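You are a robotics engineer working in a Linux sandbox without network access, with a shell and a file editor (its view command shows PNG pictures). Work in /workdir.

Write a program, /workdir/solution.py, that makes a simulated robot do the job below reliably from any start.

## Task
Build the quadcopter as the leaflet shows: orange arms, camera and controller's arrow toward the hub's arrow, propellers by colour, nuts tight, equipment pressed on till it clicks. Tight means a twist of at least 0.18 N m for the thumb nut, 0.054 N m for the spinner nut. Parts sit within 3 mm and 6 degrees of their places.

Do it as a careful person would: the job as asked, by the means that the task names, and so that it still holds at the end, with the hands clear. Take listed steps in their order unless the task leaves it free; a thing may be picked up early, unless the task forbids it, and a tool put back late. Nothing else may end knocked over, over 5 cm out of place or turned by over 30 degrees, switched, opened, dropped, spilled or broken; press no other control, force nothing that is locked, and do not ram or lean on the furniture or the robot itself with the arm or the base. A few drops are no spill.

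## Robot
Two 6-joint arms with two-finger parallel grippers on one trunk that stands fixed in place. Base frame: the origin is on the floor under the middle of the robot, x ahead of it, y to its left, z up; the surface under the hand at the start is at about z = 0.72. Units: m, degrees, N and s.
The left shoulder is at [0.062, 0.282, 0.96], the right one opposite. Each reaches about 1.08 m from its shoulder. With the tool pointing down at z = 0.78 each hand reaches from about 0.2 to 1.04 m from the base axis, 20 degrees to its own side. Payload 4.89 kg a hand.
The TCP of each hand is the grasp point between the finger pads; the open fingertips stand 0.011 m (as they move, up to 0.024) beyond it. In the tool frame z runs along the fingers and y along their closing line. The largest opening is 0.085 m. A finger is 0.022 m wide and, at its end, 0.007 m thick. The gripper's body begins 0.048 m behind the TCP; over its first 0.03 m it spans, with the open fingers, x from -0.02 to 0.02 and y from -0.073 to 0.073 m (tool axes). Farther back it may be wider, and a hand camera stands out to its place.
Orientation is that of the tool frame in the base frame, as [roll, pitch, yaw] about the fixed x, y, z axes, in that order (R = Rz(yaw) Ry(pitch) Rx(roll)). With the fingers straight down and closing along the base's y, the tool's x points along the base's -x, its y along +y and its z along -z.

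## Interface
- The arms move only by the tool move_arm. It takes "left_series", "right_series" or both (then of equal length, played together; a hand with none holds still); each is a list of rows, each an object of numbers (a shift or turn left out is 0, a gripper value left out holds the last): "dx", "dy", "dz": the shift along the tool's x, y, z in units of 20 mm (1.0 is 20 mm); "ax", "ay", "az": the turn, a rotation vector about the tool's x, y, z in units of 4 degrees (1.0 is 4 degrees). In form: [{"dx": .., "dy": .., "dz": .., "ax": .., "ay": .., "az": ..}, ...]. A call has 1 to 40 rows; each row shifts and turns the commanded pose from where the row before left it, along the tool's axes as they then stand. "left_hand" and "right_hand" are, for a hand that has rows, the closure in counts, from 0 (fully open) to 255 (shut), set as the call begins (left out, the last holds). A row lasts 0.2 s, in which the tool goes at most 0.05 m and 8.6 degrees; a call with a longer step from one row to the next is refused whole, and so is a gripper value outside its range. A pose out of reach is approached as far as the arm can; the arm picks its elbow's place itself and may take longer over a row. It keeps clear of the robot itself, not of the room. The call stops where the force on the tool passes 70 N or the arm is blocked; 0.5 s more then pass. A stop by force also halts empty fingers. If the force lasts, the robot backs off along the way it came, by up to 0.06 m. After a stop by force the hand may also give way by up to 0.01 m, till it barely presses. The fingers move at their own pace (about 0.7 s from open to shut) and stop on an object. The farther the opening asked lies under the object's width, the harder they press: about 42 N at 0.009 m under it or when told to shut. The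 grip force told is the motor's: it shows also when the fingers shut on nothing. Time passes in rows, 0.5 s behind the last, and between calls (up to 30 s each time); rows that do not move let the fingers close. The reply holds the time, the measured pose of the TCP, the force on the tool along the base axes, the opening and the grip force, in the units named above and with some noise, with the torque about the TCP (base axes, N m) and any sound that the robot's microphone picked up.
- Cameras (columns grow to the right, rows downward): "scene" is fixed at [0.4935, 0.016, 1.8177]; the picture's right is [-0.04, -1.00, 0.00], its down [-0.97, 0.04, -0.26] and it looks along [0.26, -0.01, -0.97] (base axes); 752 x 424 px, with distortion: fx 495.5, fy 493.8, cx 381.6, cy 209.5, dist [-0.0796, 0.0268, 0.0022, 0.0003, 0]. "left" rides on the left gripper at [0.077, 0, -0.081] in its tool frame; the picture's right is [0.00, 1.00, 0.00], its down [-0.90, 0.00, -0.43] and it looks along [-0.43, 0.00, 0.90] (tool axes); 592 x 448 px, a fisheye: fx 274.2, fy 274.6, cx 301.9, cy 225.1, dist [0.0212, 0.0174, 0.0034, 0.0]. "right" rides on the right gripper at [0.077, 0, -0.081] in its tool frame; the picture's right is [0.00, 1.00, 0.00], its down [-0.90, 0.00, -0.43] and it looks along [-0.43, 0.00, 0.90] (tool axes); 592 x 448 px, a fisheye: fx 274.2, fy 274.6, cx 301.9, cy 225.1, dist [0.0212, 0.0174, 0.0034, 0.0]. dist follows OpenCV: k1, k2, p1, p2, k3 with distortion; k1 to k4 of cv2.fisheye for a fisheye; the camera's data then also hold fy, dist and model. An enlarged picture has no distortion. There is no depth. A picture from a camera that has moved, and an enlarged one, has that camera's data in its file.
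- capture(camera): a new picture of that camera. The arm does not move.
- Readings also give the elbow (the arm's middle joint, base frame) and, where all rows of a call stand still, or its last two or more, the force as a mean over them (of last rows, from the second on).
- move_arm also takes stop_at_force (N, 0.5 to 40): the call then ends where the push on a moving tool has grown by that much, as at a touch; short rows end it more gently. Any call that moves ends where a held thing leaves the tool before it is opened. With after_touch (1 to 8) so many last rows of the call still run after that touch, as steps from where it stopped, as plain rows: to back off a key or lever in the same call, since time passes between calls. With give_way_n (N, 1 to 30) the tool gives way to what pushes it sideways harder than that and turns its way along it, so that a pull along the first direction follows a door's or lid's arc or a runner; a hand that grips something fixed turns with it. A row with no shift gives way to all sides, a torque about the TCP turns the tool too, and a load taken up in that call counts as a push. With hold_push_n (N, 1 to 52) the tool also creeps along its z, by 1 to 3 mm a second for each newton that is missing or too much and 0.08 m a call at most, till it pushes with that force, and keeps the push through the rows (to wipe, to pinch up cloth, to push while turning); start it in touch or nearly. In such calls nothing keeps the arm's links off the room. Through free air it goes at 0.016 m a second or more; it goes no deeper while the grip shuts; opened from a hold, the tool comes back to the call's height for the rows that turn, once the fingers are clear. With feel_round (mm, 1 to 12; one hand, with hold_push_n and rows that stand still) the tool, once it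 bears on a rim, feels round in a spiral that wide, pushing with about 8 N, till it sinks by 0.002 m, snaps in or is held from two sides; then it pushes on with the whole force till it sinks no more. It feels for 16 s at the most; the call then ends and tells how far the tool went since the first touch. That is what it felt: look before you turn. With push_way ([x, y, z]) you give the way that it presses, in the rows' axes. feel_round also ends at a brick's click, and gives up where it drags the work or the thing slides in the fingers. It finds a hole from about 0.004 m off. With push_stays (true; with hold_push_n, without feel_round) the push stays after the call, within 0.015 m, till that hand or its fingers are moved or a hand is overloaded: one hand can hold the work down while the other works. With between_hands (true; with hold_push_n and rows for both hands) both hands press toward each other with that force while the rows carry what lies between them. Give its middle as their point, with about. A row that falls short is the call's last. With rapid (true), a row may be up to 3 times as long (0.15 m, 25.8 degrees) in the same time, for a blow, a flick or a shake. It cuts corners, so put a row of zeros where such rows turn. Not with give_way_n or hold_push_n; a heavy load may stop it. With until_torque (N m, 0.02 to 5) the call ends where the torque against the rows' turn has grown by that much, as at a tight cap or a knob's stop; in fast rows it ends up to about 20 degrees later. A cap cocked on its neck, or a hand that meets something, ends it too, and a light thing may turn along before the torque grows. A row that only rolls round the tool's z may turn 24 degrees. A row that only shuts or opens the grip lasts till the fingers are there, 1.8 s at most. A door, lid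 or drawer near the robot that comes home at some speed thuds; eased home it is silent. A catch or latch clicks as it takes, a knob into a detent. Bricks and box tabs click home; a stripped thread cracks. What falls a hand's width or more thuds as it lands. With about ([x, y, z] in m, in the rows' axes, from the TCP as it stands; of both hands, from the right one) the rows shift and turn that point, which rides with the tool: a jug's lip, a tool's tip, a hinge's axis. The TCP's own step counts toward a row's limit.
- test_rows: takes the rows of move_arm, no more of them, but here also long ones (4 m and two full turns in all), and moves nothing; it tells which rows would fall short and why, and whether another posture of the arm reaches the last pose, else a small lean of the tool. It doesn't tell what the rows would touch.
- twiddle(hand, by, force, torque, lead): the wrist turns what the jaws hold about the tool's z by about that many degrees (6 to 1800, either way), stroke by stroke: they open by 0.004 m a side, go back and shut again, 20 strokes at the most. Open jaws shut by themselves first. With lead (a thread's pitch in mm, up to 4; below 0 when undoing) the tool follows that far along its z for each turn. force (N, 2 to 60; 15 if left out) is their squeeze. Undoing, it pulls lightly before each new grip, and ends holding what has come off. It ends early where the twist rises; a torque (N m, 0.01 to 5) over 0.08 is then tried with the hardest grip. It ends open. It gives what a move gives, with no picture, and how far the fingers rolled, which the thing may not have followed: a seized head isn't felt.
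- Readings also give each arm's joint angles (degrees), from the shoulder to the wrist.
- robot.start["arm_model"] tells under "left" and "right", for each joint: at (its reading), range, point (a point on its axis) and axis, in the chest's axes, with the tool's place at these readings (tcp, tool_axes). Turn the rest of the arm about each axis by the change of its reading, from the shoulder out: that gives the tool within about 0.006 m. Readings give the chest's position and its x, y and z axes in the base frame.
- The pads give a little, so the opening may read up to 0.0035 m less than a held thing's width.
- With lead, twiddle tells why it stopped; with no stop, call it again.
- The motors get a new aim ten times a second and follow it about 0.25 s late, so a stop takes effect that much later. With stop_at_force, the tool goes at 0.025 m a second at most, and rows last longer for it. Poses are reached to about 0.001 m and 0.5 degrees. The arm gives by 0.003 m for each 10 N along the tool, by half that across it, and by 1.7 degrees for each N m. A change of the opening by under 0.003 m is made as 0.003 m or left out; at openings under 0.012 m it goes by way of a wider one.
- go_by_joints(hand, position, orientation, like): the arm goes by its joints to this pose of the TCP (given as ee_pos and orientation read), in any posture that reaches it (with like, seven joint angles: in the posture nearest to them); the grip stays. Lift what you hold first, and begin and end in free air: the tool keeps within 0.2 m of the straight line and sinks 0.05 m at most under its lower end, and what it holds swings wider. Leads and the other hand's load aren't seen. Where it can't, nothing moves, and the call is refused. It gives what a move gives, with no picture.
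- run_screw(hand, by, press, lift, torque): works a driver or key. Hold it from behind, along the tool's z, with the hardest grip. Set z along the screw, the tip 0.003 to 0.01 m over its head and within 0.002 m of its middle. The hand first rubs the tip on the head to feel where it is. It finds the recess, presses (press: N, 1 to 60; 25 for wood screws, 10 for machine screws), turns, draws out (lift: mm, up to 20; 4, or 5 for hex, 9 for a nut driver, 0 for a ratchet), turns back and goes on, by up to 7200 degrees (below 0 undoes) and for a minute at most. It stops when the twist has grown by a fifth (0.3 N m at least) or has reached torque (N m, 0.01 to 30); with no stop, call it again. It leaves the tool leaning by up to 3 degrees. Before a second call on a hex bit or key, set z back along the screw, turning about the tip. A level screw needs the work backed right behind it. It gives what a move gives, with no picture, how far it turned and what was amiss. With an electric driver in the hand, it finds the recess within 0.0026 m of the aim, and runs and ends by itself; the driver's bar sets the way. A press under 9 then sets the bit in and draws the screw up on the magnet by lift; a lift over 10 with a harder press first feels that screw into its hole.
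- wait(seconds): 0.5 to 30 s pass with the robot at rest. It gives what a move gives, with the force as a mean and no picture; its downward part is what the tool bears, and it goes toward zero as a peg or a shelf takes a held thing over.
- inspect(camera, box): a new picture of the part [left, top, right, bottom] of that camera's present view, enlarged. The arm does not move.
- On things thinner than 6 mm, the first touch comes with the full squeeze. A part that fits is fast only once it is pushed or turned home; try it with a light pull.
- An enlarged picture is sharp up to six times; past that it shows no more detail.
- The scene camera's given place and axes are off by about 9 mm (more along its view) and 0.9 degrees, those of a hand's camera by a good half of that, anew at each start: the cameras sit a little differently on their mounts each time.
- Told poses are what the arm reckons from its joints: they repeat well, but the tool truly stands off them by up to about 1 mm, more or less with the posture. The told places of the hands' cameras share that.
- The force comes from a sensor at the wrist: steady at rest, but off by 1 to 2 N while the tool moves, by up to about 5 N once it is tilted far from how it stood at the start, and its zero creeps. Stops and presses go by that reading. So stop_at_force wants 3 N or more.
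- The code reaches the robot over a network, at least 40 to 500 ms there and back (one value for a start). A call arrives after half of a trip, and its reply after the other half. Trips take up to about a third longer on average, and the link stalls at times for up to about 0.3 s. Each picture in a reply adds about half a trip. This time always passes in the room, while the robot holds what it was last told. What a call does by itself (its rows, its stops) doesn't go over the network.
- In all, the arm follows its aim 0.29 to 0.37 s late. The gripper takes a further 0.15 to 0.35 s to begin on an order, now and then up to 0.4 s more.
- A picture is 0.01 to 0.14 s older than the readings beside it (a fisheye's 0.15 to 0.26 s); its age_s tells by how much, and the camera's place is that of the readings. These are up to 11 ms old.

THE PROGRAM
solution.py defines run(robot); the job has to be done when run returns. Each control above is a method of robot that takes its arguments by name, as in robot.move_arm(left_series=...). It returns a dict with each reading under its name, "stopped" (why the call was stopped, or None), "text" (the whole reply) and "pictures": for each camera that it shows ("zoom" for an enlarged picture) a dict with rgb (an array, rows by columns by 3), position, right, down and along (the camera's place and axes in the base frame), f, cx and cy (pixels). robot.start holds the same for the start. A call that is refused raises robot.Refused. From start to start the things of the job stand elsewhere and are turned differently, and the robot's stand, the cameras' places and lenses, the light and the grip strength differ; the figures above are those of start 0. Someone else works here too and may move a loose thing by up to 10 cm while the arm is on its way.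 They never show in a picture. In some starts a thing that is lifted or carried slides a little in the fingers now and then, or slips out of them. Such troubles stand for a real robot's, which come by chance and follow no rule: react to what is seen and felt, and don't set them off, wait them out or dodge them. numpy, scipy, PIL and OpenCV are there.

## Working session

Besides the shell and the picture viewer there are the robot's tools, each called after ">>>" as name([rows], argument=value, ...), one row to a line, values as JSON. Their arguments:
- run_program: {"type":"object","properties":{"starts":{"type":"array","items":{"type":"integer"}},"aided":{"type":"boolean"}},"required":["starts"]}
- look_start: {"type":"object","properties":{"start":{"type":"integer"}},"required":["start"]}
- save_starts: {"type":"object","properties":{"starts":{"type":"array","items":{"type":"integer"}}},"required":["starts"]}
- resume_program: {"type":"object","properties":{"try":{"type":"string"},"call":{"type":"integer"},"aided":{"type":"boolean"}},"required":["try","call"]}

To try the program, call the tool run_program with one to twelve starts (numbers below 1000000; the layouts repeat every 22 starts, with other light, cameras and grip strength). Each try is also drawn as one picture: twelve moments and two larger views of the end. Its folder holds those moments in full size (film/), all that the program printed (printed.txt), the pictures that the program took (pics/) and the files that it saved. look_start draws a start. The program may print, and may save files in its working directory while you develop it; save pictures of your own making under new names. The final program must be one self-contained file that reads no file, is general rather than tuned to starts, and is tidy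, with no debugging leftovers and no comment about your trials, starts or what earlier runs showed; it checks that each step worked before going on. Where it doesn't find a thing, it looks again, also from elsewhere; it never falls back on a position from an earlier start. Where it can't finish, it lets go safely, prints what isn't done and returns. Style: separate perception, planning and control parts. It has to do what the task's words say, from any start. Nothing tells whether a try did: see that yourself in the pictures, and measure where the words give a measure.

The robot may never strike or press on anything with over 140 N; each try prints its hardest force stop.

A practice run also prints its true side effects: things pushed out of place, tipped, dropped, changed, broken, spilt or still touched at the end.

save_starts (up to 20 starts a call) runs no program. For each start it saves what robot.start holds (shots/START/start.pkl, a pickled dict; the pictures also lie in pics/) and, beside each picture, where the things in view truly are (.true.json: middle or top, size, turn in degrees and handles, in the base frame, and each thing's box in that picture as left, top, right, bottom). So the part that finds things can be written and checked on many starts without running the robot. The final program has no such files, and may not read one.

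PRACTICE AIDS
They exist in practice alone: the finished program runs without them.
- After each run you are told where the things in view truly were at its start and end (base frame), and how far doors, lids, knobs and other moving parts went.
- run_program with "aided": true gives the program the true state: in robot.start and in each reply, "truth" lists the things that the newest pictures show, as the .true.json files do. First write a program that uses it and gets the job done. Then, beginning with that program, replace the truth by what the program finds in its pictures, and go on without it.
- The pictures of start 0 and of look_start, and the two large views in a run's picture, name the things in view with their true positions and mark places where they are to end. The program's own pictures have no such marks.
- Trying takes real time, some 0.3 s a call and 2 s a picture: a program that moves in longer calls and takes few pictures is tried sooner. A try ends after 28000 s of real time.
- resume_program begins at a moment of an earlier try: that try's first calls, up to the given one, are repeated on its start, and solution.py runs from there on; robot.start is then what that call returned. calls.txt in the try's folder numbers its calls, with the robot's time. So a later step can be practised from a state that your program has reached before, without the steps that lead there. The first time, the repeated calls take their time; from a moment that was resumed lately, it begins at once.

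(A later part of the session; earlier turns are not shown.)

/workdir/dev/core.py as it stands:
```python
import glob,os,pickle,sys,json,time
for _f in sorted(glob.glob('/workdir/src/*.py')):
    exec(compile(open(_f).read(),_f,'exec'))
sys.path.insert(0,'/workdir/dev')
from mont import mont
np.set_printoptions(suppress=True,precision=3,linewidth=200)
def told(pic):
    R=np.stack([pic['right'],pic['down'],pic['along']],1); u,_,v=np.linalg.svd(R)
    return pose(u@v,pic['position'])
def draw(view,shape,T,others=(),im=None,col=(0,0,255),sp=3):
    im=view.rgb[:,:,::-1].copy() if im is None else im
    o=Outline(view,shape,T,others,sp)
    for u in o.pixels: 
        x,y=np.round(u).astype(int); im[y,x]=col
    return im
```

```bash
cd /workdir && wc -l src/*.py && cat src/a_geometry.py src/b_parts.py src/bb_kinds.py
```

```text
   224 src/a_geometry.py
   107 src/b_parts.py
   147 src/bb_kinds.py
   293 src/c_view.py
   318 src/d_find.py
   107 src/dd_bench.py
    74 src/e_linkage.py
   344 src/f_plan.py
   137 src/g_hand.py
   405 src/h_build.py
  2156 total
"""Builds the small quadcopter of the leaflet with two arms.

The file has four parts: the parts' shapes, perception (pictures to poses), planning (grasps,
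free places, arm postures) and control (motions and the building steps).  Lengths are in metres
and angles in degrees; only the shapes are written in millimetres.  A pose is a 4 x 4 matrix.
"""
import dataclasses
import functools
import itertools

import cv2
import numpy as np
from scipy import ndimage
from scipy.optimize import least_squares
from scipy.spatial import ConvexHull, cKDTree
from scipy.spatial.transform import Rotation

MM = 0.001
X, Y, Z = np.eye(3)


# ======================================================================================
# Geometry
# ======================================================================================

def pose(rotation=np.eye(3), place=(0.0, 0.0, 0.0)):
    T = np.eye(4)
    T[:3, :3], T[:3, 3] = rotation, place
    return T


def shift(*by):
    return pose(place=by[0] if len(by) == 1 else by)


def turn(axis, degrees=1.0):
    return pose(cv2.Rodrigues(np.radians(degrees) * np.asarray(axis, float))[0])


def inverse(T):
    return np.linalg.inv(T)


def carry(T, points):
    return np.asarray(points) @ T[:3, :3].T + T[:3, 3]


def unit(v):
    return v / np.maximum(np.linalg.norm(v, axis=-1, keepdims=True), 1e-12)


def length(v):
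    return float(np.linalg.norm(v))


def rotation_vector(T):
    return Rotation.from_matrix(T[:3, :3]).as_rotvec(degrees=True)


def angle_between(a, b):
    return float(np.degrees(np.arccos(np.clip(unit(a) @ unit(b), -1, 1))))


def bearing(v):
    return float(np.degrees(np.arctan2(v[1], v[0])))


def wrap(degrees, period=360.0):
    return (degrees + period / 2) % period - period / 2


def about(point, T):
    """The motion T, with its turn taken about a point."""
    return shift(point) @ T @ shift(-np.asarray(point))


def nudge(step):
    """A small motion from a shift and a rotation vector in radians."""
    return pose(cv2.Rodrigues(np.asarray(step[3:6], float))[0], step[:3])


def swing(a, b):
    """The least turn that takes direction a to direction b."""
    axis = np.cross(a, b)
    if length(axis) < 1e-9:
        axis = np.cross(a, X if abs(unit(a)[0]) < 0.9 else Y)
    return turn(unit(axis), angle_between(a, b))


def is_near(A, B, distance, degrees):
    return length(A[:3, 3] - B[:3, 3]) < distance and length(rotation_vector(inverse(A) @ B)) < degrees


def between(A, B, share):
    T = A @ turn(rotation_vector(inverse(A) @ B), share)
    T[:3, 3] = A[:3, 3] + share * (B[:3, 3] - A[:3, 3])
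    return T


# ======================================================================================
# Shapes: every part is a union of convex, coloured solids
# ======================================================================================

COLOURS = dict(table=(133, 175, 175), dark=(70, 70, 76), black=(25, 25, 28), steel=(175, 178, 182),
               grey=(200, 200, 205), white=(245, 245, 245), orange=(250, 130, 50),
               yellow=(240, 215, 45), brass=(190, 165, 40), red=(215, 45, 45),
               blue=(35, 95, 205), purple=(120, 60, 185), green=(60, 160, 80), wood=(230, 185, 115))
COLOUR = {name: i for i, name in enumerate(COLOURS)}


class Solid:
    def __init__(self, points, colour):
        self.points, self.colour = np.asarray(points, float), colour
        hull = ConvexHull(self.points)
        corners = self.points[hull.simplices] - self.points[0]
        self.volume = hull.volume
        self.centroid = self.points[0] + np.average(corners.sum(1) / 4, 0, abs(np.linalg.det(corners)))
        self.planes = hull.equations[np.unique(hull.equations.round(6), axis=0, return_index=True)[1]]
        self.middle = (self.points.min(0) + self.points.max(0)) / 2
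        self.radius = np.linalg.norm(self.points - self.middle, axis=1).max()
        facet, corner = np.nonzero(hull.neighbors > np.arange(len(hull.neighbors))[:, None])
        ends = np.stack([hull.simplices[facet, (corner + k) % 3] for k in (1, 2)], 1)
        sides = hull.equations[np.stack([facet, hull.neighbors[facet, corner]], 1), :3]
        bent = (sides[:, 0] * sides[:, 1]).sum(1) < 0.99999
        self.ends, self.sides = ends[bent], sides[bent]

    def moved(self, T):
        return Solid(carry(T, self.points), self.colour)


def prism(outline, low, high, colour):
    return Solid([(x * MM, y * MM, z * MM) for z in (low, high) for x, y in outline], colour)


def mirrored(half):
    return list(half) + [(x, -y) for x, y in half if y]


def block(x0, x1, y0, y1, low, high, colour):
    return prism([(x0, y0), (x1, y0), (x1, y1), (x0, y1)], low, high, colour)


def stack(levels, colour, x=0.0):
    """A solid through rectangles (half length, half width, height)."""
    return Solid([((x + i * a) * MM, j * b * MM, z * MM) for a, b, z in levels
                  for i in (-1, 1) for j in (-1, 1)], colour)


def lathe(profile, colour, x=0.0, y=0.0, facets=None):
    """A solid of revolution through (radius, height) pairs."""
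    facets = facets or (16 if profile[0][0] < 4.5 else 28)
    a = np.arange(facets) * 2 * np.pi / facets
    grow = 1 + 3.3 / facets ** 2
    return Solid(np.vstack([np.stack([x + grow * r * np.cos(a), y + grow * r * np.sin(a), z + 0 * a], 1)
                            for r, z in profile]) * MM, colour)


def hole(radius, top, x=0.0, y=0.0):
    return lathe([(radius, top - 0.2), (radius, top + 0.03)], 'black', x, y)


class Shape:
    def __init__(self, solids):
        self.solids = solids
        self.points = np.vstack([s.points for s in solids])
        first = np.cumsum([0] + [len(s.points) for s in solids])
        self.ends = np.vstack([s.ends + k for s, k in zip(solids, first)])
        self.sides = np.vstack([s.sides for s in solids])
        self.sharp = (self.sides[:, 0] * self.sides[:, 1]).sum(1) < 0.8
        self.middles = np.array([s.middle for s in solids])
        self.radii = np.array([s.radius for s in solids])
        self.middle = (self.points.min(0) + self.points.max(0)) / 2
        self.radius = np.linalg.norm(self.points - self.middle, axis=1).max()

    def wire(self):
        """Points along all edges, at most one in each 2 mm cube."""
        a, b = self.points[self.ends[:, 0]], self.points[self.ends[:, 1]]
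        points = np.vstack([np.linspace(p, q, 2 + int(length(q - p) / (2 * MM))) for p, q in zip(a, b)])
        return points[np.unique(np.floor(points / (2 * MM)), axis=0, return_index=True)[1]]

    def from_above(self, T, spacing):
        """The top surface of the placed shape on a grid: points and their colours."""
        placed = carry(T, self.points)
        low, high = np.floor(placed.min(0) / spacing), np.ceil(placed.max(0) / spacing)
        cells = np.mgrid[low[0]:high[0] + 1, low[1]:high[1] + 1, :1].reshape(3, -1).T * spacing
        cells[:, 2] = placed[:, 2].mean()
        eye = carry(T, self.middle) + 100 * Z
        rays = unit(cells - eye)
        far, colour, _, _ = cast([(self, T)], eye, rays)
        hit = np.isfinite(far)
        return eye + rays[hit] * far[hit, None], colour[hit]

    def cast(self, origin, rays):
        """Distance, colour and normal of the first surface that each unit ray meets."""
        far, colour, normal = np.full(len(rays), np.inf), np.zeros(len(rays), int), np.zeros((len(rays), 3))
        to = self.middles - origin
        near = (to * to).sum(1) - (rays @ to.T) ** 2 < self.radii ** 2
        for k in np.nonzero(near.any(0))[0]:
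            solid, which = self.solids[k], np.nonzero(near[:, k])[0]
            slope = rays[which] @ solid.planes[:, :3].T
            t = -(solid.planes[:, :3] @ origin + solid.planes[:, 3]) / np.where(slope == 0, 1e-12, slope)
            entry = np.where(slope < 0, t, -np.inf)
            face, t_in = entry.argmax(1), entry.max(1)
            hit = (t_in < np.where(slope >= 0, t, np.inf).min(1)) & (t_in > 0) & (t_in < far[which])
            which = which[hit]
            far[which], colour[which], normal[which] = t_in[hit], COLOUR[solid.colour], solid.planes[face[hit], :3]
        return far, colour, normal


def cast(bodies, origin, rays):
    """Casts rays at placed shapes; also tells which of them each ray meets (-1: none)."""
    n = len(rays)
    far, colour, normal, owner = np.full(n, np.inf), np.zeros(n, int), np.zeros((n, 3)), np.full(n, -1)
    for k, (shape, T) in enumerate(bodies):
        local, ways = carry(inverse(T), origin), rays @ T[:3, :3]
        to = shape.middle - local
        which = np.nonzero(to @ to - (ways @ to) ** 2 < shape.radius ** 2)[0]
        if len(which):
            t, c, m = shape.cast(local, ways[which])
            hit = t < far[which]
            which = which[hit]
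            far[which], colour[which], normal[which], owner[which] = t[hit], c[hit], m[hit] @ T[:3, :3].T, k
    return far, colour, normal, owner


def hub_shape():
    corners = [(i * a, j * b) for a, b in ((55.43, 22.96), (22.96, 55.43)) for i in (-1, 1) for j in (-1, 1)]
    solids = [prism(corners, 15, 19, 'dark'), prism(mirrored([(33.9, 11.2), (52.2, 0)]), 18.9, 19.2, 'orange'),
              lathe([(2.92, 19), (2.92, 35.4), (1.85, 38)], 'brass', 0, 36), lathe([(30, 0), (30, 15)], 'black'),
              lathe([(2.9, 19), (2.9, 30.2)], 'black'), lathe([(2.9, 30.2), (2.9, 45.5), (2, 47)], 'steel')]
    for r, i, j in itertools.product((28, 46), (-0.7071, 0.7071), (-0.7071, 0.7071)):
        solids += [lathe([(2.46, 19), (2.46, 26.1), (1.31, 28.2)], 'black', i * r, j * r),
                   lathe([(1.31, 28), (1.31, 28.23)], 'steel', i * r, j * r)]
    return Shape(solids)


def arm_shape(colour):
    rings = [(7, 0, 4.2, 'black'), (14, 19, 29, colour), (12.9, 29, 31.8, 'steel'), (12.9, 31.8, 41.9, 'black'),
             (12.9, 41.9, 47.4, 'steel'), (8, 47.4, 50.1, 'steel')]
    return Shape([prism(mirrored([(-10, 7), (-8, 9), (97, 9)]), 19, 29, colour), hole(2.82, 29), hole(2.82, 29, 18),
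                  lathe([(6.6, 4.2), (8.7, 19)], colour, 97), hole(11.1, 47.4, 97),
                  lathe([(2.5, 50.1), (2.5, 69.5), (1.47, 71)], 'steel', 97)]
                 + [lathe([(r, low), (r, high)], c, 97) for r, low, high, c in rings]
                 + [block(39, 85, y - 1, y + 1, 29, 29.8, c) for y, c in ((2, 'yellow'), (0, 'black'), (-2, 'red'))])


def deck_shape():
    solids = [prism(mirrored([(98, 18), (92, 24), (-88, 24), (-112, 12)]), 0, 4.1, 'grey'),
              prism(mirrored([(48, 24), (22, 48), (-22, 48), (-48, 24)]), 0, 4.1, 'grey'),
              hole(3.25, 4.1), hole(3.25, 4.1, 0, 36), lathe([(2.9, 4.1), (2.9, 14), (1.8, 16)], 'dark', -98)]
    for x, a, b, wall in ((44, 14.6, 14.6, 4), (81, 9.6, 11.6, 3), (-52.5, 28.6, 15.6, 3)):
        for s in (-1, 1):
            solids += [block(x - a - wall, x + a + wall, s * b, s * (b + wall), 4.1, 7.1, 'dark'),
                       block(x + s * a, x + s * (a + wall), -b, b, 4.1, 7.1, 'dark')]
    return Shape(solids)


def thumb_nut_shape():
    return Shape([lathe([(13, 0), (13, 12), (12.2, 12.8)], 'brass'), hole(3.28, 12.8)])


def case(a, b, height, colour):
    """A box with bevelled top and bottom, by its half length, half width and height."""
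    return stack([(a - 0.8, b - 0.8, 0), (a, b, 0.8), (a, b, height - 1), (a - 1, b - 1, height)], colour)


def camera_shape():
    lens = lathe([(6.9, 9), (6.9, 19), (6.2, 19.75)], 'black').moved(shift(0, 0, 13 * MM) @ turn(Y, 90))
    return Shape([case(9.05, 11.05, 21.8, 'red'), lens])


def battery_shape():
    return Shape([case(28.05, 15.05, 21.8, 'yellow'), stack([(7.3, 15.25, 14), (7.3, 15.25, 22)], 'dark')])


def controller_shape():
    return Shape([case(14, 14, 14.6, 'purple'), prism(mirrored([(1.95, 6.1), (11.2, 0)]), 14.5, 14.95, 'white')])


def canopy_shape():
    return Shape([stack([(42.6, 21.9, 0), (42.6, 21.9, 19.7), (33.4, 13, 28)], 'blue'),
                  stack([(27, 3.5, 27.9), (27, 3.5, 28.2)], 'white')])


def mast_shape():
    return Shape([lathe([(10.3, 0), (10.3, 13.75)], 'black'), lathe([(3.9, 13.75), (3.9, 39.8)], 'black'),
                  lathe([(15.5, 39.8), (15.5, 48.7), (13, 51.9)], 'white')])


def propeller_shape(colour, twist):
    solids = [lathe([(7.4, 0), (7.4, 10.9)], colour), hole(2.75, 10.9)]
    widths = ((7, 4.4), (17, 7.85), (30, 9.26), (47, 7.87), (58, 5.2), (63.5, 1.6))
    for s in (-1, 1):
        solids.append(Solid([(s * r * MM, s * j * w * MM, (z + j * w * twist) * MM)
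                             for r, w in widths for j in (-1, 1) for z in (5.3, 6.3)], colour))
    return Shape(solids)


def spinner_shape():
    return Shape([lathe([(9, 0), (9, 11), (8.4, 13.75), (7, 17.1), (3, 21.3)], 'steel'),
                  lathe([(2.7, -0.03), (2.7, 0.2)], 'black')])


LEAFLET = Shape([stack([(98, 212, 0), (3, 212, 285)], 'white', 98)])
PAD_WIDTH, PAD_LENGTH, WIDEST = 22 * MM, 37.5 * MM, 85 * MM
CAMERA_MOUNT = pose(np.array([[0, 1, 0], [-0.9028, 0, -0.4301], [-0.4301, 0, 0.9028]]).T, (0.077, 0, -0.0813))


def tip_reach(opening):
    """How far the fingertips stand beyond the TCP."""
    return MM * np.interp(opening / MM, [0, 11, 21, 32, 40, 52, 68, 85], [23.9, 24.3, 24.1, 23.4, 22.5, 20.4, 16.7, 10.9])


@functools.lru_cache(None)
def finger_shape(millimetres):
    """Both fingers and the palm at an opening, in the tool frame."""
    y, tip = millimetres / 2, tip_reach(millimetres * MM) / MM
    links = ((14, y + 1, tip - 38), (14, y + 14, tip - 36), (14, y + 31, tip - 46), (19, y + 1, tip - 50),
             (19, 13, -85), (19, max(y + 33, 56), -95))
    solids = [block(-18, 18, -30, 30, -112, -50, 'black')]
    for s in (-1, 1):
        solids += [block(-11, 11, s * y, s * (y + 7.5), tip - 37.5, tip, 'steel'),
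                   block(-7.5, 7.5, s * (y + 7), s * (y + 13), tip - 40, tip - 6, 'black'),
                   Solid([(i * a * MM, s * b * MM, z * MM) for i in (-1, 1) for a, b, z in links], 'black')]
    return Shape(solids)


def wrist_solids():
    return [lathe([(38, -180), (38, -108)], 'black', facets=8), block(-57, -30, -20, 20, -133, -94, 'black'),
            block(36, 106, -16, 16, -126, -84, 'black'), lathe([(45, -242), (45, -180)], 'black', facets=8)]


# ======================================================================================
# The job: kinds of parts, how each is taken, and the leaflet's steps
# ======================================================================================

TABLE = 0.72
ROUND = range(0, 360, 15)


@dataclasses.dataclass
class Pinch:
    """A line on a part that the pads close on.  The frame's z runs along it and its y across the jaws."""
    frame: np.ndarray
    half: float
    width: float
    seat_depths: tuple = ()
    rank: float = 2.0


def pinches(width, low, high, bearings=(0, 180), x=0.0, tips=(), rank=0.0):
    """Pinches on an upright line; the hand's camera lies toward the bearing.

    tips: the heights of the fingertips at which the part can be put on, best first.  rank: a cost for taking it there.
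    """
    middle = (low + high) / 2
    return [Pinch(shift(x * MM, 0, middle * MM) @ turn(Z, b), (high - low) / 2 * MM, width * MM,
                  tuple((middle - tip) * MM for tip in tips), rank) for b in bearings]


def end_pinches(height, half):
    """Pinches from a part's underside to its top."""
    return [Pinch(shift(0, 0, height / 2 * MM) @ turn(Y, b) @ turn(X, 90), half * MM, height * MM) for b in (0, 180)]


@dataclasses.dataclass
class Thread:
    """pitch: in millimetres.  travel: from the first touch to the seat.  torque: what it is tightened with."""
    pitch: float
    travel: float
    torque: float


@dataclasses.dataclass(eq=False)
class Kind:
    """A kind of part.

    fold: how many turns about z look alike (0: round).  hover: the gap over the seat for aiming.
    focus: the radius of what is looked at for that.  lean: how far the hand may lean as it puts the part on.
    propped: poses on the wooden rests.
    """
    name: str
    shape: Shape
    fold: int
    pinches: list
    hover: float
    focus: float = 30 * MM
    lean: float = 0.0
    snaps: bool = False
    thread: Thread = None
    propped: tuple = ()

    def rests(self):
        """The ways it can lie on the table, each centred on the origin; the most upright comes first."""
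        solids, points = self.shape.solids, self.shape.points
        centre = np.average([s.centroid for s in solids], 0, [s.volume for s in solids])
        planes = ConvexHull(points - centre).equations
        downs, heights = planes[:, :3], -planes[:, 3]
        stable = ((downs * heights[:, None]) @ downs.T - heights).max(1) < 1e-5
        stable &= (heights < 1.8 * heights.min() + 2 * MM) | (downs[:, 2] < -0.97)
        kept = []
        for down in downs[stable][np.argsort(heights[stable])]:
            down = down if self.fold else np.array([length(down[:2]), 0, down[2]])
            twins = [carry(turn(Z, 360 * k / max(self.fold, 1)), down) for k in range(max(self.fold, 1))]
            if all(angle_between(twin, other) > 25 for twin in twins for other in kept):
                kept.append(down)
        turns = [swing(down, -Z) for down in sorted(kept, key=lambda down: down[2])]
        return [shift(*-carry(R, self.shape.middle)[:2], -carry(R, points)[:, 2].min()) @ R for R in turns]

    def twins(self):
        return [turn(Z, a) for a in (np.arange(self.fold) * 360 / self.fold if self.fold else ROUND)]


def arm_kind(name, colour):
    beam = [pinch for rank, x in enumerate((62, 68, 52))
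            for pinch in pinches(18, 19, 29, (180,), x, (14, 18, 22), rank) + pinches(18, 19, 29, (0,), x, rank=rank)]
    return Kind(name, arm_shape(colour), 1, beam + pinches(25.8, 33, 47, ROUND, 97, rank=3), 13 * MM, 50 * MM,
                lean=30, propped=(shift(-50.5 * MM, 0, 0),))


def deck_kind():
    tongues = [pinch for x, b, rank in ((-64, 0, 0), (64, 180, 0), (-76, 0, 1), (78, 180, 1))
               for pinch in pinches(48, 0, 4.1, (b,), x, (-1, 0.4, 1.4), rank) + pinches(48, 0, 4.1, (b + 180,), x, rank=rank)]
    on_holder = (shift(7 * MM, 0, 12 * MM),) + tuple(shift(7 * MM, 0, 11 * MM) @ turn(Y, a) for a in (-6, 6))
    return Kind('top deck', deck_shape(), 1, tongues, 22 * MM, 80 * MM, lean=40, propped=on_holder)


def propeller_kind(colour, twist):
    return Kind(f'{colour} propeller', propeller_shape(colour, twist), 2, pinches(14.8, 0, 10.9, tips=(1.5,)), 24 * MM)


HUB = Kind('hub', hub_shape(), 1, pinches(5.8, 31, 45, ROUND, tips=(30, 34)), 10 * MM, 65 * MM, lean=30)
ORANGE_ARM, BLACK_ARM, DECK = arm_kind('orange arm', 'orange'), arm_kind('black arm', 'dark'), deck_kind()
THUMB_NUT = Kind('thumb nut', thumb_nut_shape(), 0, pinches(25.5, 0, 12, ROUND, tips=(5,)) + end_pinches(12.8, 10),
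                 16 * MM, thread=Thread(1.0, 5.7 * MM, 0.22))
CAMERA = Kind('camera', camera_shape(), 1, pinches(22, 0, 20, tips=(6,)) + pinches(28.8, 7, 18, (90, 270), 5.4)
              + end_pinches(21.8, 8), 7 * MM, snaps=True)
BATTERY = Kind('battery', battery_shape(), 2, pinches(30, 0, 20, tips=(6,)) + pinches(56, 0, 20, (90, 270))
               + end_pinches(21.8, 13), 7 * MM, 40 * MM, snaps=True)
CONTROLLER = Kind('controller', controller_shape(), 1, pinches(28, 0, 13, tips=(4.5,)) + pinches(28, 0, 13, (90, 270))
                  + end_pinches(14.8, 12), 7 * MM, snaps=True)
CANOPY = Kind('canopy', canopy_shape(), 2, pinches(43.8, 0, 20, tips=(5,)), 20 * MM, 55 * MM, snaps=True)
MAST = Kind('mast', mast_shape(), 0, pinches(31, 39.8, 48.7, ROUND, tips=(38,)) + pinches(20.6, 0, 13.7, ROUND, rank=2)
            + end_pinches(51.9, 9), 15 * MM, snaps=True)
GREEN_PROPELLER, WHITE_PROPELLER = propeller_kind('green', -0.3), propeller_kind('white', 0.3)
SPINNER = Kind('spinner nut', spinner_shape(), 0, pinches(18, 0, 11, ROUND, tips=(2,)) + end_pinches(21.3, 3),
               12 * MM, thread=Thread(0.8, 4.85 * MM, 0.08))


@dataclasses.dataclass(eq=False)
class Step:
    """One part's place in the frame of the part that carries it; number is the leaflet's."""
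    number: int
    kind: Kind
    carrier: 'Step' = None
    seat: np.ndarray = dataclasses.field(default_factory=pose)

    @property
    def on_hub(self):
        return self.carrier.on_hub @ self.seat if self.carrier else self.seat


def leaflet_steps():
    hub = Step(1, HUB)
    arms = [Step(2, ORANGE_ARM if abs(a) < 90 else BLACK_ARM, hub, turn(Z, a) @ shift(28 * MM, 0, 0))
            for a in (45, -135, -45, 135)]
    deck = Step(3, DECK, hub, shift(0, 0, 29 * MM))
    on_deck = [Step(number, kind, deck, shift(x * MM, 0, 4.1 * MM)) for number, kind, x in (
        (4, THUMB_NUT, 0), (5, CAMERA, 81), (5, BATTERY, -52.5), (5, CONTROLLER, 44), (6, CANOPY, 23), (7, MAST, -98))]
    propellers = [Step(8, kind, arm, shift(97 * MM, 0, 51.1 * MM) @ turn(Z, 90))
                  for arm, kind in zip(arms, 2 * [GREEN_PROPELLER] + 2 * [WHITE_PROPELLER])]
    spinners = [Step(9, SPINNER, arm, shift(97 * MM, 0, 62 * MM)) for arm in arms]
    return [hub, *arms, deck, *on_deck, *propellers, *spinners]


STEPS = leaflet_steps()
```

```bash
cd /workdir && cat src/g_hand.py && cat dev/harness.py
```

```text
# ======================================================================================
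# Control: one hand with its camera
# ======================================================================================

class Setback(Exception):
    """Something did not go as planned.  lost: what is known of the bench no longer holds."""

    def __init__(self, what, lost=False):
        super().__init__(what)
        self.lost = lost


@dataclasses.dataclass
class Hold:
    """A held thing, its pose in the tool frame, and its width between the pads."""
    thing: Thing
    pose: np.ndarray
    width: float


class Hand:
    def __init__(self, robot, side):
        self.robot, self.side, self.linkage = robot, side, Linkage(robot.start, side)
        self.home = shift(0.45, 0.42 if side == 'left' else -0.42, 1.0) @ DOWN
        self.lens = View(robot.start['pictures'][side], np.eye(4), np.eye(4))
        self.mount, self.hold = CAMERA_MOUNT, None
        self.read(robot.start)

    def read(self, reply):
        def value(name):
            return np.array(reply[f'{self.side}_{name}'], float)

        self.pose = pose(Rotation.from_euler('xyz', value('orientation'), degrees=True).as_matrix(), value('ee_pos'))
        self.force, self.torque, self.joints = value('ft_force'), value('ft_torque'), np.delete(value('joint angles'), 2)
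        self.opening, self.stopped, self.text = float(value('width')), reply['stopped'], reply['text']

    def play(self, rows, opening=None, **options):
        if opening is not None:
            options[f'{self.side}_hand'] = int(np.clip(round(255 * (1 - opening / WIDEST)), 0, 255))
        for k in range(0, len(rows), 40):
            self.read(self.robot.move_arm(**{f'{self.side}_series': rows[k:k + 40]}, **options))
            if self.hold and self.opening < 0.45 * self.hold.width:
                name, self.hold = self.hold.thing.kind.name, None
                raise Setback(f'the {name} slipped out of the fingers', lost=True)
            if self.stopped:
                break

    def rows(self, goals, step):
        """Rows that lead in straight legs from the present pose through the goals."""
        rows, at = [], self.pose
        for goal in goals:
            gap = inverse(at) @ goal
            count = int(np.ceil(max(length(gap[:3, 3]) / step, length(rotation_vector(gap)) / 8, 1e-6)))
            poses = [between(at, goal, k / count) for k in range(count + 1)]
            for A, B in zip(poses, poses[1:]):
                values = np.r_[(inverse(A) @ B)[:3, 3] / 0.02, rotation_vector(inverse(A) @ B) / 4]
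                rows.append(dict(zip(('dx', 'dy', 'dz', 'ax', 'ay', 'az'), map(float, values))))
            at = goal
        return rows + [{}] * 2

    def is_at(self, goal):
        return is_near(self.pose, goal, 4 * MM, 3)

    def move(self, *goals, step=45 * MM, opening=None):
        self.play(self.rows(goals, step), opening)
        if not self.stopped and not self.is_at(goals[-1]) and is_near(self.pose, goals[-1], 15 * MM, 5):
            self.play(self.rows(goals[-1:], 5 * MM))
        if self.stopped or not self.is_at(goals[-1]):
            raise Setback(f'the {self.side} hand did not get where it should', lost=bool(self.stopped))

    def follow(self, path, opening=None):
        """Runs along a path of close poses: in long rows where it is straight, in short ones at its ends."""
        kept = [self.pose]
        for k, (T, following) in enumerate(zip(path, path[1:])):
            gap = inverse(kept[-1]) @ following
            bend = angle_between(T[:3, 3] - kept[-1][:3, 3], following[:3, 3] - T[:3, 3])
            if not 1 < k < len(path) - 4 or bend > 10 or length(gap[:3, 3]) > 45 * MM or length(rotation_vector(gap)) > 8:
                kept.append(T)
        self.move(*kept[1:], path[-1], opening=opening)

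    def feel(self, goal, step=2 * MM, force=5):
        """Moves toward a pose until it touches something.  Gives how far short of it the hand stopped."""
        self.play(self.rows([goal], step), stop_at_force=force)
        return length(self.pose[:3, 3] - goal[:3, 3])

    def lower(self, goal):
        """Goes down onto a pose and a little beyond, until it touches.  Gives the height over the pose."""
        self.feel(shift(0, 0, -4 * MM) @ goal)
        return self.pose[2, 3] - goal[2, 3]

    def press(self, limit):
        """Pushes along the fingers till a click is heard or a force is reached, then eases off.  Tells of the click."""
        start, rest, pushed, clicked = self.pose, self.force, 0.0, False
        while not clicked and (rest - self.force) @ start[:3, 2] < limit and pushed < (limit / 2 + 3) * MM:
            self.play([dict(dz=MM / 0.02), {}, {}])
            pushed += MM
            clicked = any(line.startswith('heard') and ('snap' in line or 'click' in line) for line in self.text.splitlines())
        self.play([dict(dz=((inverse(start) @ self.pose)[2, 3] - pushed) / 0.02), {}])
        return clicked

    def twiddle(self, degrees, pitch):
        """Turns what is between the jaws until it gets stiff.  Gives how far it was turned."""
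        self.read(self.robot.twiddle(hand=self.side, by=degrees, force=15, torque=0.07, lead=pitch * np.sign(degrees)))
        return next((abs(float(line.split(':')[1])) for line in self.text.splitlines() if line.startswith('fingers rolled')), 0)

    def wring(self, degrees, torque):
        """Turns slowly while pressing, which keeps the work from turning along.  Tells whether a torque was reached."""
        self.play([{}] * 5 + [dict(az=degrees / 4 / 35)] * 35, hold_push_n=12, until_torque=torque)
        return bool(self.stopped)

    def set_fingers(self, opening):
        self.play([{}] * 4, opening)

    def release(self):
        width, self.hold = self.hold.width, None
        self.set_fingers(width + RELEASE_OPENING)

    def back_off(self):
        self.move(backed(self.pose, 20 * MM), backed(self.pose, LOOK_BACK), step=15 * MM)

    def view(self, reply):
        picture = next(iter(reply['pictures'].values()))
        return View(picture, self.pose, self.mount, [(finger_shape(round(self.opening / MM)), self.pose)])

    def look_round(self):
        return self.view(self.robot.capture(camera=self.side))

    def look_at(self, centres, radius):
        """An enlarged picture that holds balls of a radius round some points."""
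        centres = carry(inverse(self.pose @ self.mount), np.reshape(centres, (-1, 3)))
        pixels = self.lens.project(np.vstack([centres + radius * way for way in (X, -X, Y, -Y)]))
        middle = np.clip((pixels.min(0) + pixels.max(0)) / 2, 60, self.lens.size - 60)
        half = np.clip(np.ptp(pixels, axis=0).max() / 2, 30, 190)
        box = np.r_[np.maximum(middle - half, 0), np.minimum(middle + half, self.lens.size)]
        return self.view(self.robot.inspect(camera=self.side, box=[int(edge) for edge in box]))
"""dev wrapper: logs to log.txt, dumps overlays to dump/, saves state per step, resumes"""
import core
from core import *
import traceback
NAMES={'hub':'quadcopter hub','orange arm':'motor arm','black arm':'motor arm','top deck':'top deck','green propeller':'small propeller','white propeller':'small propeller','thumb nut':'thumb nut','controller':'flight controller','battery':'small battery','camera':'nose camera','canopy':'snap canopy','mast':'compass mast','spinner nut':'spinner nut'}
KN={s.kind.name:s.kind for s in STEPS}; BY={id(k.shape):k for k in KN.values()}
class G: quiet=False; t=0; truth=[]; n=0; calls=0; robot=None; last={}; keep=False
def log(*a):
    with open('log.txt','a') as f: print('%4d %4.0f'%(G.calls,G.t),*a,file=f)
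def f1(v,k=1): return '['+' '.join('%.1f'%(x*k) for x in v)+']'
class Spy:
    def __init__(s,r): s.r=r; s.start=r.start; s.Refused=r.Refused
    def __getattr__(s,name):
        def call(**k):
            rep=getattr(s.r,name)(**k); G.t=rep.get('time',G.t); G.calls=getattr(s.r,'_n',G.calls+2)-1
            if rep.get('pictures'): G.truth=rep.get('truth') or []; G.last=next(iter(rep['pictures'].values()))
            snd=[l for l in rep['text'].split('\n') if l.startswith('heard')]
            if snd: log('   ',name,snd)
            if rep['stopped'] and 'changed by as much' not in rep['stopped']: log('   STOPPED',name,rep['stopped'][:200])
            return rep
        return call
def vs_truth(kind,T):
    if kind is None: return ''
    m=carry(T,kind.shape.middle); tr=[t for t in G.truth if t['name']==NAMES[kind.name]]
    if not tr: return 'tr -'
    t=min(tr,key=lambda t:length(m-t['centre'])); dy=wrap(bearing(T[:3,0])-t['yaw']+(0 if 'arm' in t['name'] or 'prop' in t['name'] else 90),360/kind.fold) if kind.fold else 0
    return 'tr %s y%.0f t%.0f/%d'%(f1(m-t['centre'],1000),dy,tilt_of(T),t['tilt'])
def dump(tag,views,shape,T,others):
    os.makedirs('dump',exist_ok=True); G.n+=1
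    for k,v in enumerate(views): cv2.imwrite(f'dump/{G.n:03d}{"abcdef"[k]}_{tag}.jpg',draw(v,shape,T,others),[cv2.IMWRITE_JPEG_QUALITY,88])
    return G.n
def keep(name,obj):
    os.makedirs('keep',exist_ok=True); pickle.dump(obj,open(f'keep/{name}.pkl','wb'))
def slim(v): return dict(rgb=cv2.imencode('.png',v.rgb)[1],f=v.f,centre=v.centre,fisheye=v.fisheye,tool=v.tool,camera=v.camera,opening=G.opening)
def wrap_fn(name):
    def deco(w): f=getattr(core,name); setattr(core,name,lambda *a,**k: w(f,*a,**k))
    return deco
def wrap_m(cls,name):
    def deco(w): f=getattr(cls,name); setattr(cls,name,lambda *a,**k: w(f,*a,**k))
    return deco
@wrap_fn('track')
def _(f,views,shape,T,slack,others,*a,**k):
    P,q=f(views,shape,T,slack,others,*a,**k)
    if G.quiet: return P,q
    who=sys._getframe(2).f_code.co_name; kind=BY.get(id(shape)); name=(kind.name if kind else 'build').replace(' ','')
    F=np.eye(3); d=(carry(P,shape.middle)-carry(T,shape.middle))@F; r=rotation_vector(P@inverse(T))@F
    log('  ',who,name,'#%d'%dump(who+'_'+name,views,shape,P,others),'q%.2f'%q,f1(d,1000),f1(r),vs_truth(kind,P)); return P,q
@wrap_fn('track_held')
def _(f,view,shape,T,pads,others):
    G.quiet=True; P,q=f(view,shape,T,pads,others); G.quiet=False; kind=BY[id(shape)]; S=inverse(pads)@P@inverse(T)@pads
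    log('   held','#%d'%dump('held_'+kind.name.replace(' ',''),[view],shape,P,others),'q%.2f'%q,f1(S[:3,3],1000),f1(rotation_vector(S)),vs_truth(kind,P),'SLID' if S[2,3]>1.2*MM else ''); return P,q
@wrap_m(Hand,'wring')
def _(f,s,*a):
    p=s.pose; d=f(s,*a); log('   wring',a,d,f1((inverse(p)@s.pose)[:3,3],1000),f1(rotation_vector(inverse(p)@s.pose)),'F',f1(s.force),'T',f1(s.torque,1000)); return d
@wrap_fn('identify')
def _(f,views,kind,T,others):
    t=time.process_time(); P,q=f(views,kind,T,others); n=dump('id_'+kind.name.replace(' ',''),views,kind.shape,P,others)
    keep(f'id{n:03d}',dict(views=[slim(v) for v in views],kind=kind.name,T=T,P=P,truth=G.truth,others=[(BY[id(s)].name,Q) for s,Q in others if id(s) in BY]))
    log('   identify',kind.name,'#%d'%n,'q%.2f'%q,'at',f1(P[:3,3],1000),'moved',f1(carry(P,kind.shape.middle)-carry(T,kind.shape.middle),1000),vs_truth(kind,P),'cpu%.0f'%(time.process_time()-t)); return P,q
@wrap_fn('fit_mount')
def _(f,views,shape,T):
    M,P,q=f(views,shape,T); E=inverse(CAMERA_MOUNT)@M; log('   mount',len(views),f1(E[:3,3],1000),f1(rotation_vector(E)),'q%.2f'%q,vs_truth(HUB,P)); return M,P,q
@wrap_m(Bench,'take_stock')
def _(f,s,views):
    t=time.process_time(); ok=f(s,views); miss=[k.name for k in KN.values() if sum(x.kind is k for x in s.loose+s.built)<sum(x.kind is k for x in STEPS)]
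    log('   stock',ok,'missing',miss,'cpu%.0f'%(time.process_time()-t)); G.n+=1; keep(f'stock{G.n:03d}',dict(views=[slim(v) for v in views],built=[(x.kind.name,x.pose) for x in s.built],loose=[(x.kind.name,x.pose) for x in s.loose])); return ok
@wrap_m(Hand,'view')
def _(f,s,reply): G.opening=s.opening; return f(s,reply)
@wrap_m(Hand,'lower')
def _(f,s,goal):
    e=(s.pose[:3,3]-goal[:3,3]); h=f(s,goal); log('   lower from',f1(e,1000),'to',f1(s.pose[:3,3]-goal[:3,3],1000),'touch' if s.stopped else 'NO TOUCH','F',f1(s.force)); return h
@wrap_m(Hand,'press')
def _(f,s,limit):
    z=s.pose[2,3]; c=f(s,limit); log('   press',limit,c,'sank %.1f'%((z-s.pose[2,3])*1000),'F',f1(s.force)); return c
@wrap_m(Hand,'twiddle')
def _(f,s,*a):
    p=s.pose; d=f(s,*a); log('   twiddle',a,d,f1(s.pose[:3,3]-p[:3,3],1000),'F',f1(s.force)); return d
@wrap_m(Hand,'set_fingers')
def _(f,s,o):
    f(s,o)
    if o==0: log('   shut %.1f'%(s.opening*1000),'F',f1(s.force))
@wrap_m(Handler,'take')
def _(f,s,thing,tr):
    tool=tr.tool_for(thing.pose); log('  TAKE',thing.kind.name,tr.side,f1(carry(tr.grip,tip_reach(tr.width)*Z),1000),'lean %.0f/%.0f'%(angle_between(tool[:3,2],-Z),angle_between((tr.goal@tr.grip)[:3,2],-Z)),'skew',tr.skew,'open %.0f'%(tr.opening*1000),'to',f1(tr.goal[:3,3],1000),'t%.0f'%tilt_of(tr.goal))
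    h=f(s,thing,tr); return h
@wrap_m(Setback,'__init__')
def _(f,s,what,lost=False): log('SETBACK',what,lost); f(s,what,lost)
def frame_truth(b):
    H=b.bench.built[0].pose; out=[]
    for t in G.truth:
        if t['name'] in('quadcopter hub','top deck','motor arm') and length(np.array(t['centre'][:2])-H[:2,3])<.1: out.append('%s%.0f'%(t['name'][-4:].strip()[0],wrap(t['yaw']-bearing(b.site[:3,0])+(45 if 'arm' in t['name'] else 0),90)))
    return ' '.join(out)
def save(b,k):
    B=b.bench; th=lambda L:[(t.kind.name,t.pose,None if t.step is None else STEPS.index(t.step),t.examined) for t in L]
    keep(f'state{k:02d}',dict(table=np.packbits(B.table),leaflet=B.leaflet,left=np.float16(B.leftovers),built=th(B.built),loose=th(B.loose),site=b.site,mounts={s:h.mount for s,h in b.hands.items()},call=G.calls))
def restore(b,path):
    d=pickle.load(open(path,'rb')); B=b.bench; th=lambda L:[Thing(KN[n],T,None if k is None else STEPS[k],e) for n,T,k,e in L]
    B.table=np.unpackbits(d['table']).reshape(CELLS)>0; B.leaflet,B.leftovers,B.built,B.loose,b.site=d['leaflet'],np.float32(d['left']),th(d['built']),th(d['loose']),d['site']
    for s,h in b.hands.items(): h.mount=d['mounts'][s]
class Done(Exception): pass
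def go(robot,state=None,until=99,only=None):
    if state:
        s=int(state.split('_start')[1].split('/')[0]); base=pickle.load(open('/workdir/runs/'+state.split('/')[0]+'/keep/start.pkl','rb'))
        robot.start={**base,**{k:v for k,v in robot.move_arm(left_series=[{}]).items() if k!='pictures'}}
    keep('start',robot.start); G.truth=robot.start.get('truth') or []
    @wrap_m(Builder,'__init__')
    def _(f,s,r):
        f(s,r); G.b=s
        if state: restore(s,'/workdir/runs/%s/keep/state%02d.pkl'%(state.split('/')[0],int(state.split('/')[1]))); s.lost=False
    @wrap_m(Builder,'build_in')
    def _(f,s,step):
        k=STEPS.index(step)
        if k<len(s.bench.built): return
        if k>=until: raise Done
        log('STEP',k,step.kind.name,'cpu %.0f'%time.process_time()); f(s,step); save(s,k); log('DONE',k,frame_truth(s))
    try:
        if only: only(Builder(Spy(robot)))
        else: core.run(Spy(robot))
    except Done: pass
    except Exception: log(traceback.format_exc()); raise
    import resource; log('END cpu %.0f mem %d MB'%(time.process_time(),resource.getrusage(0).ru_maxrss//1024))
```

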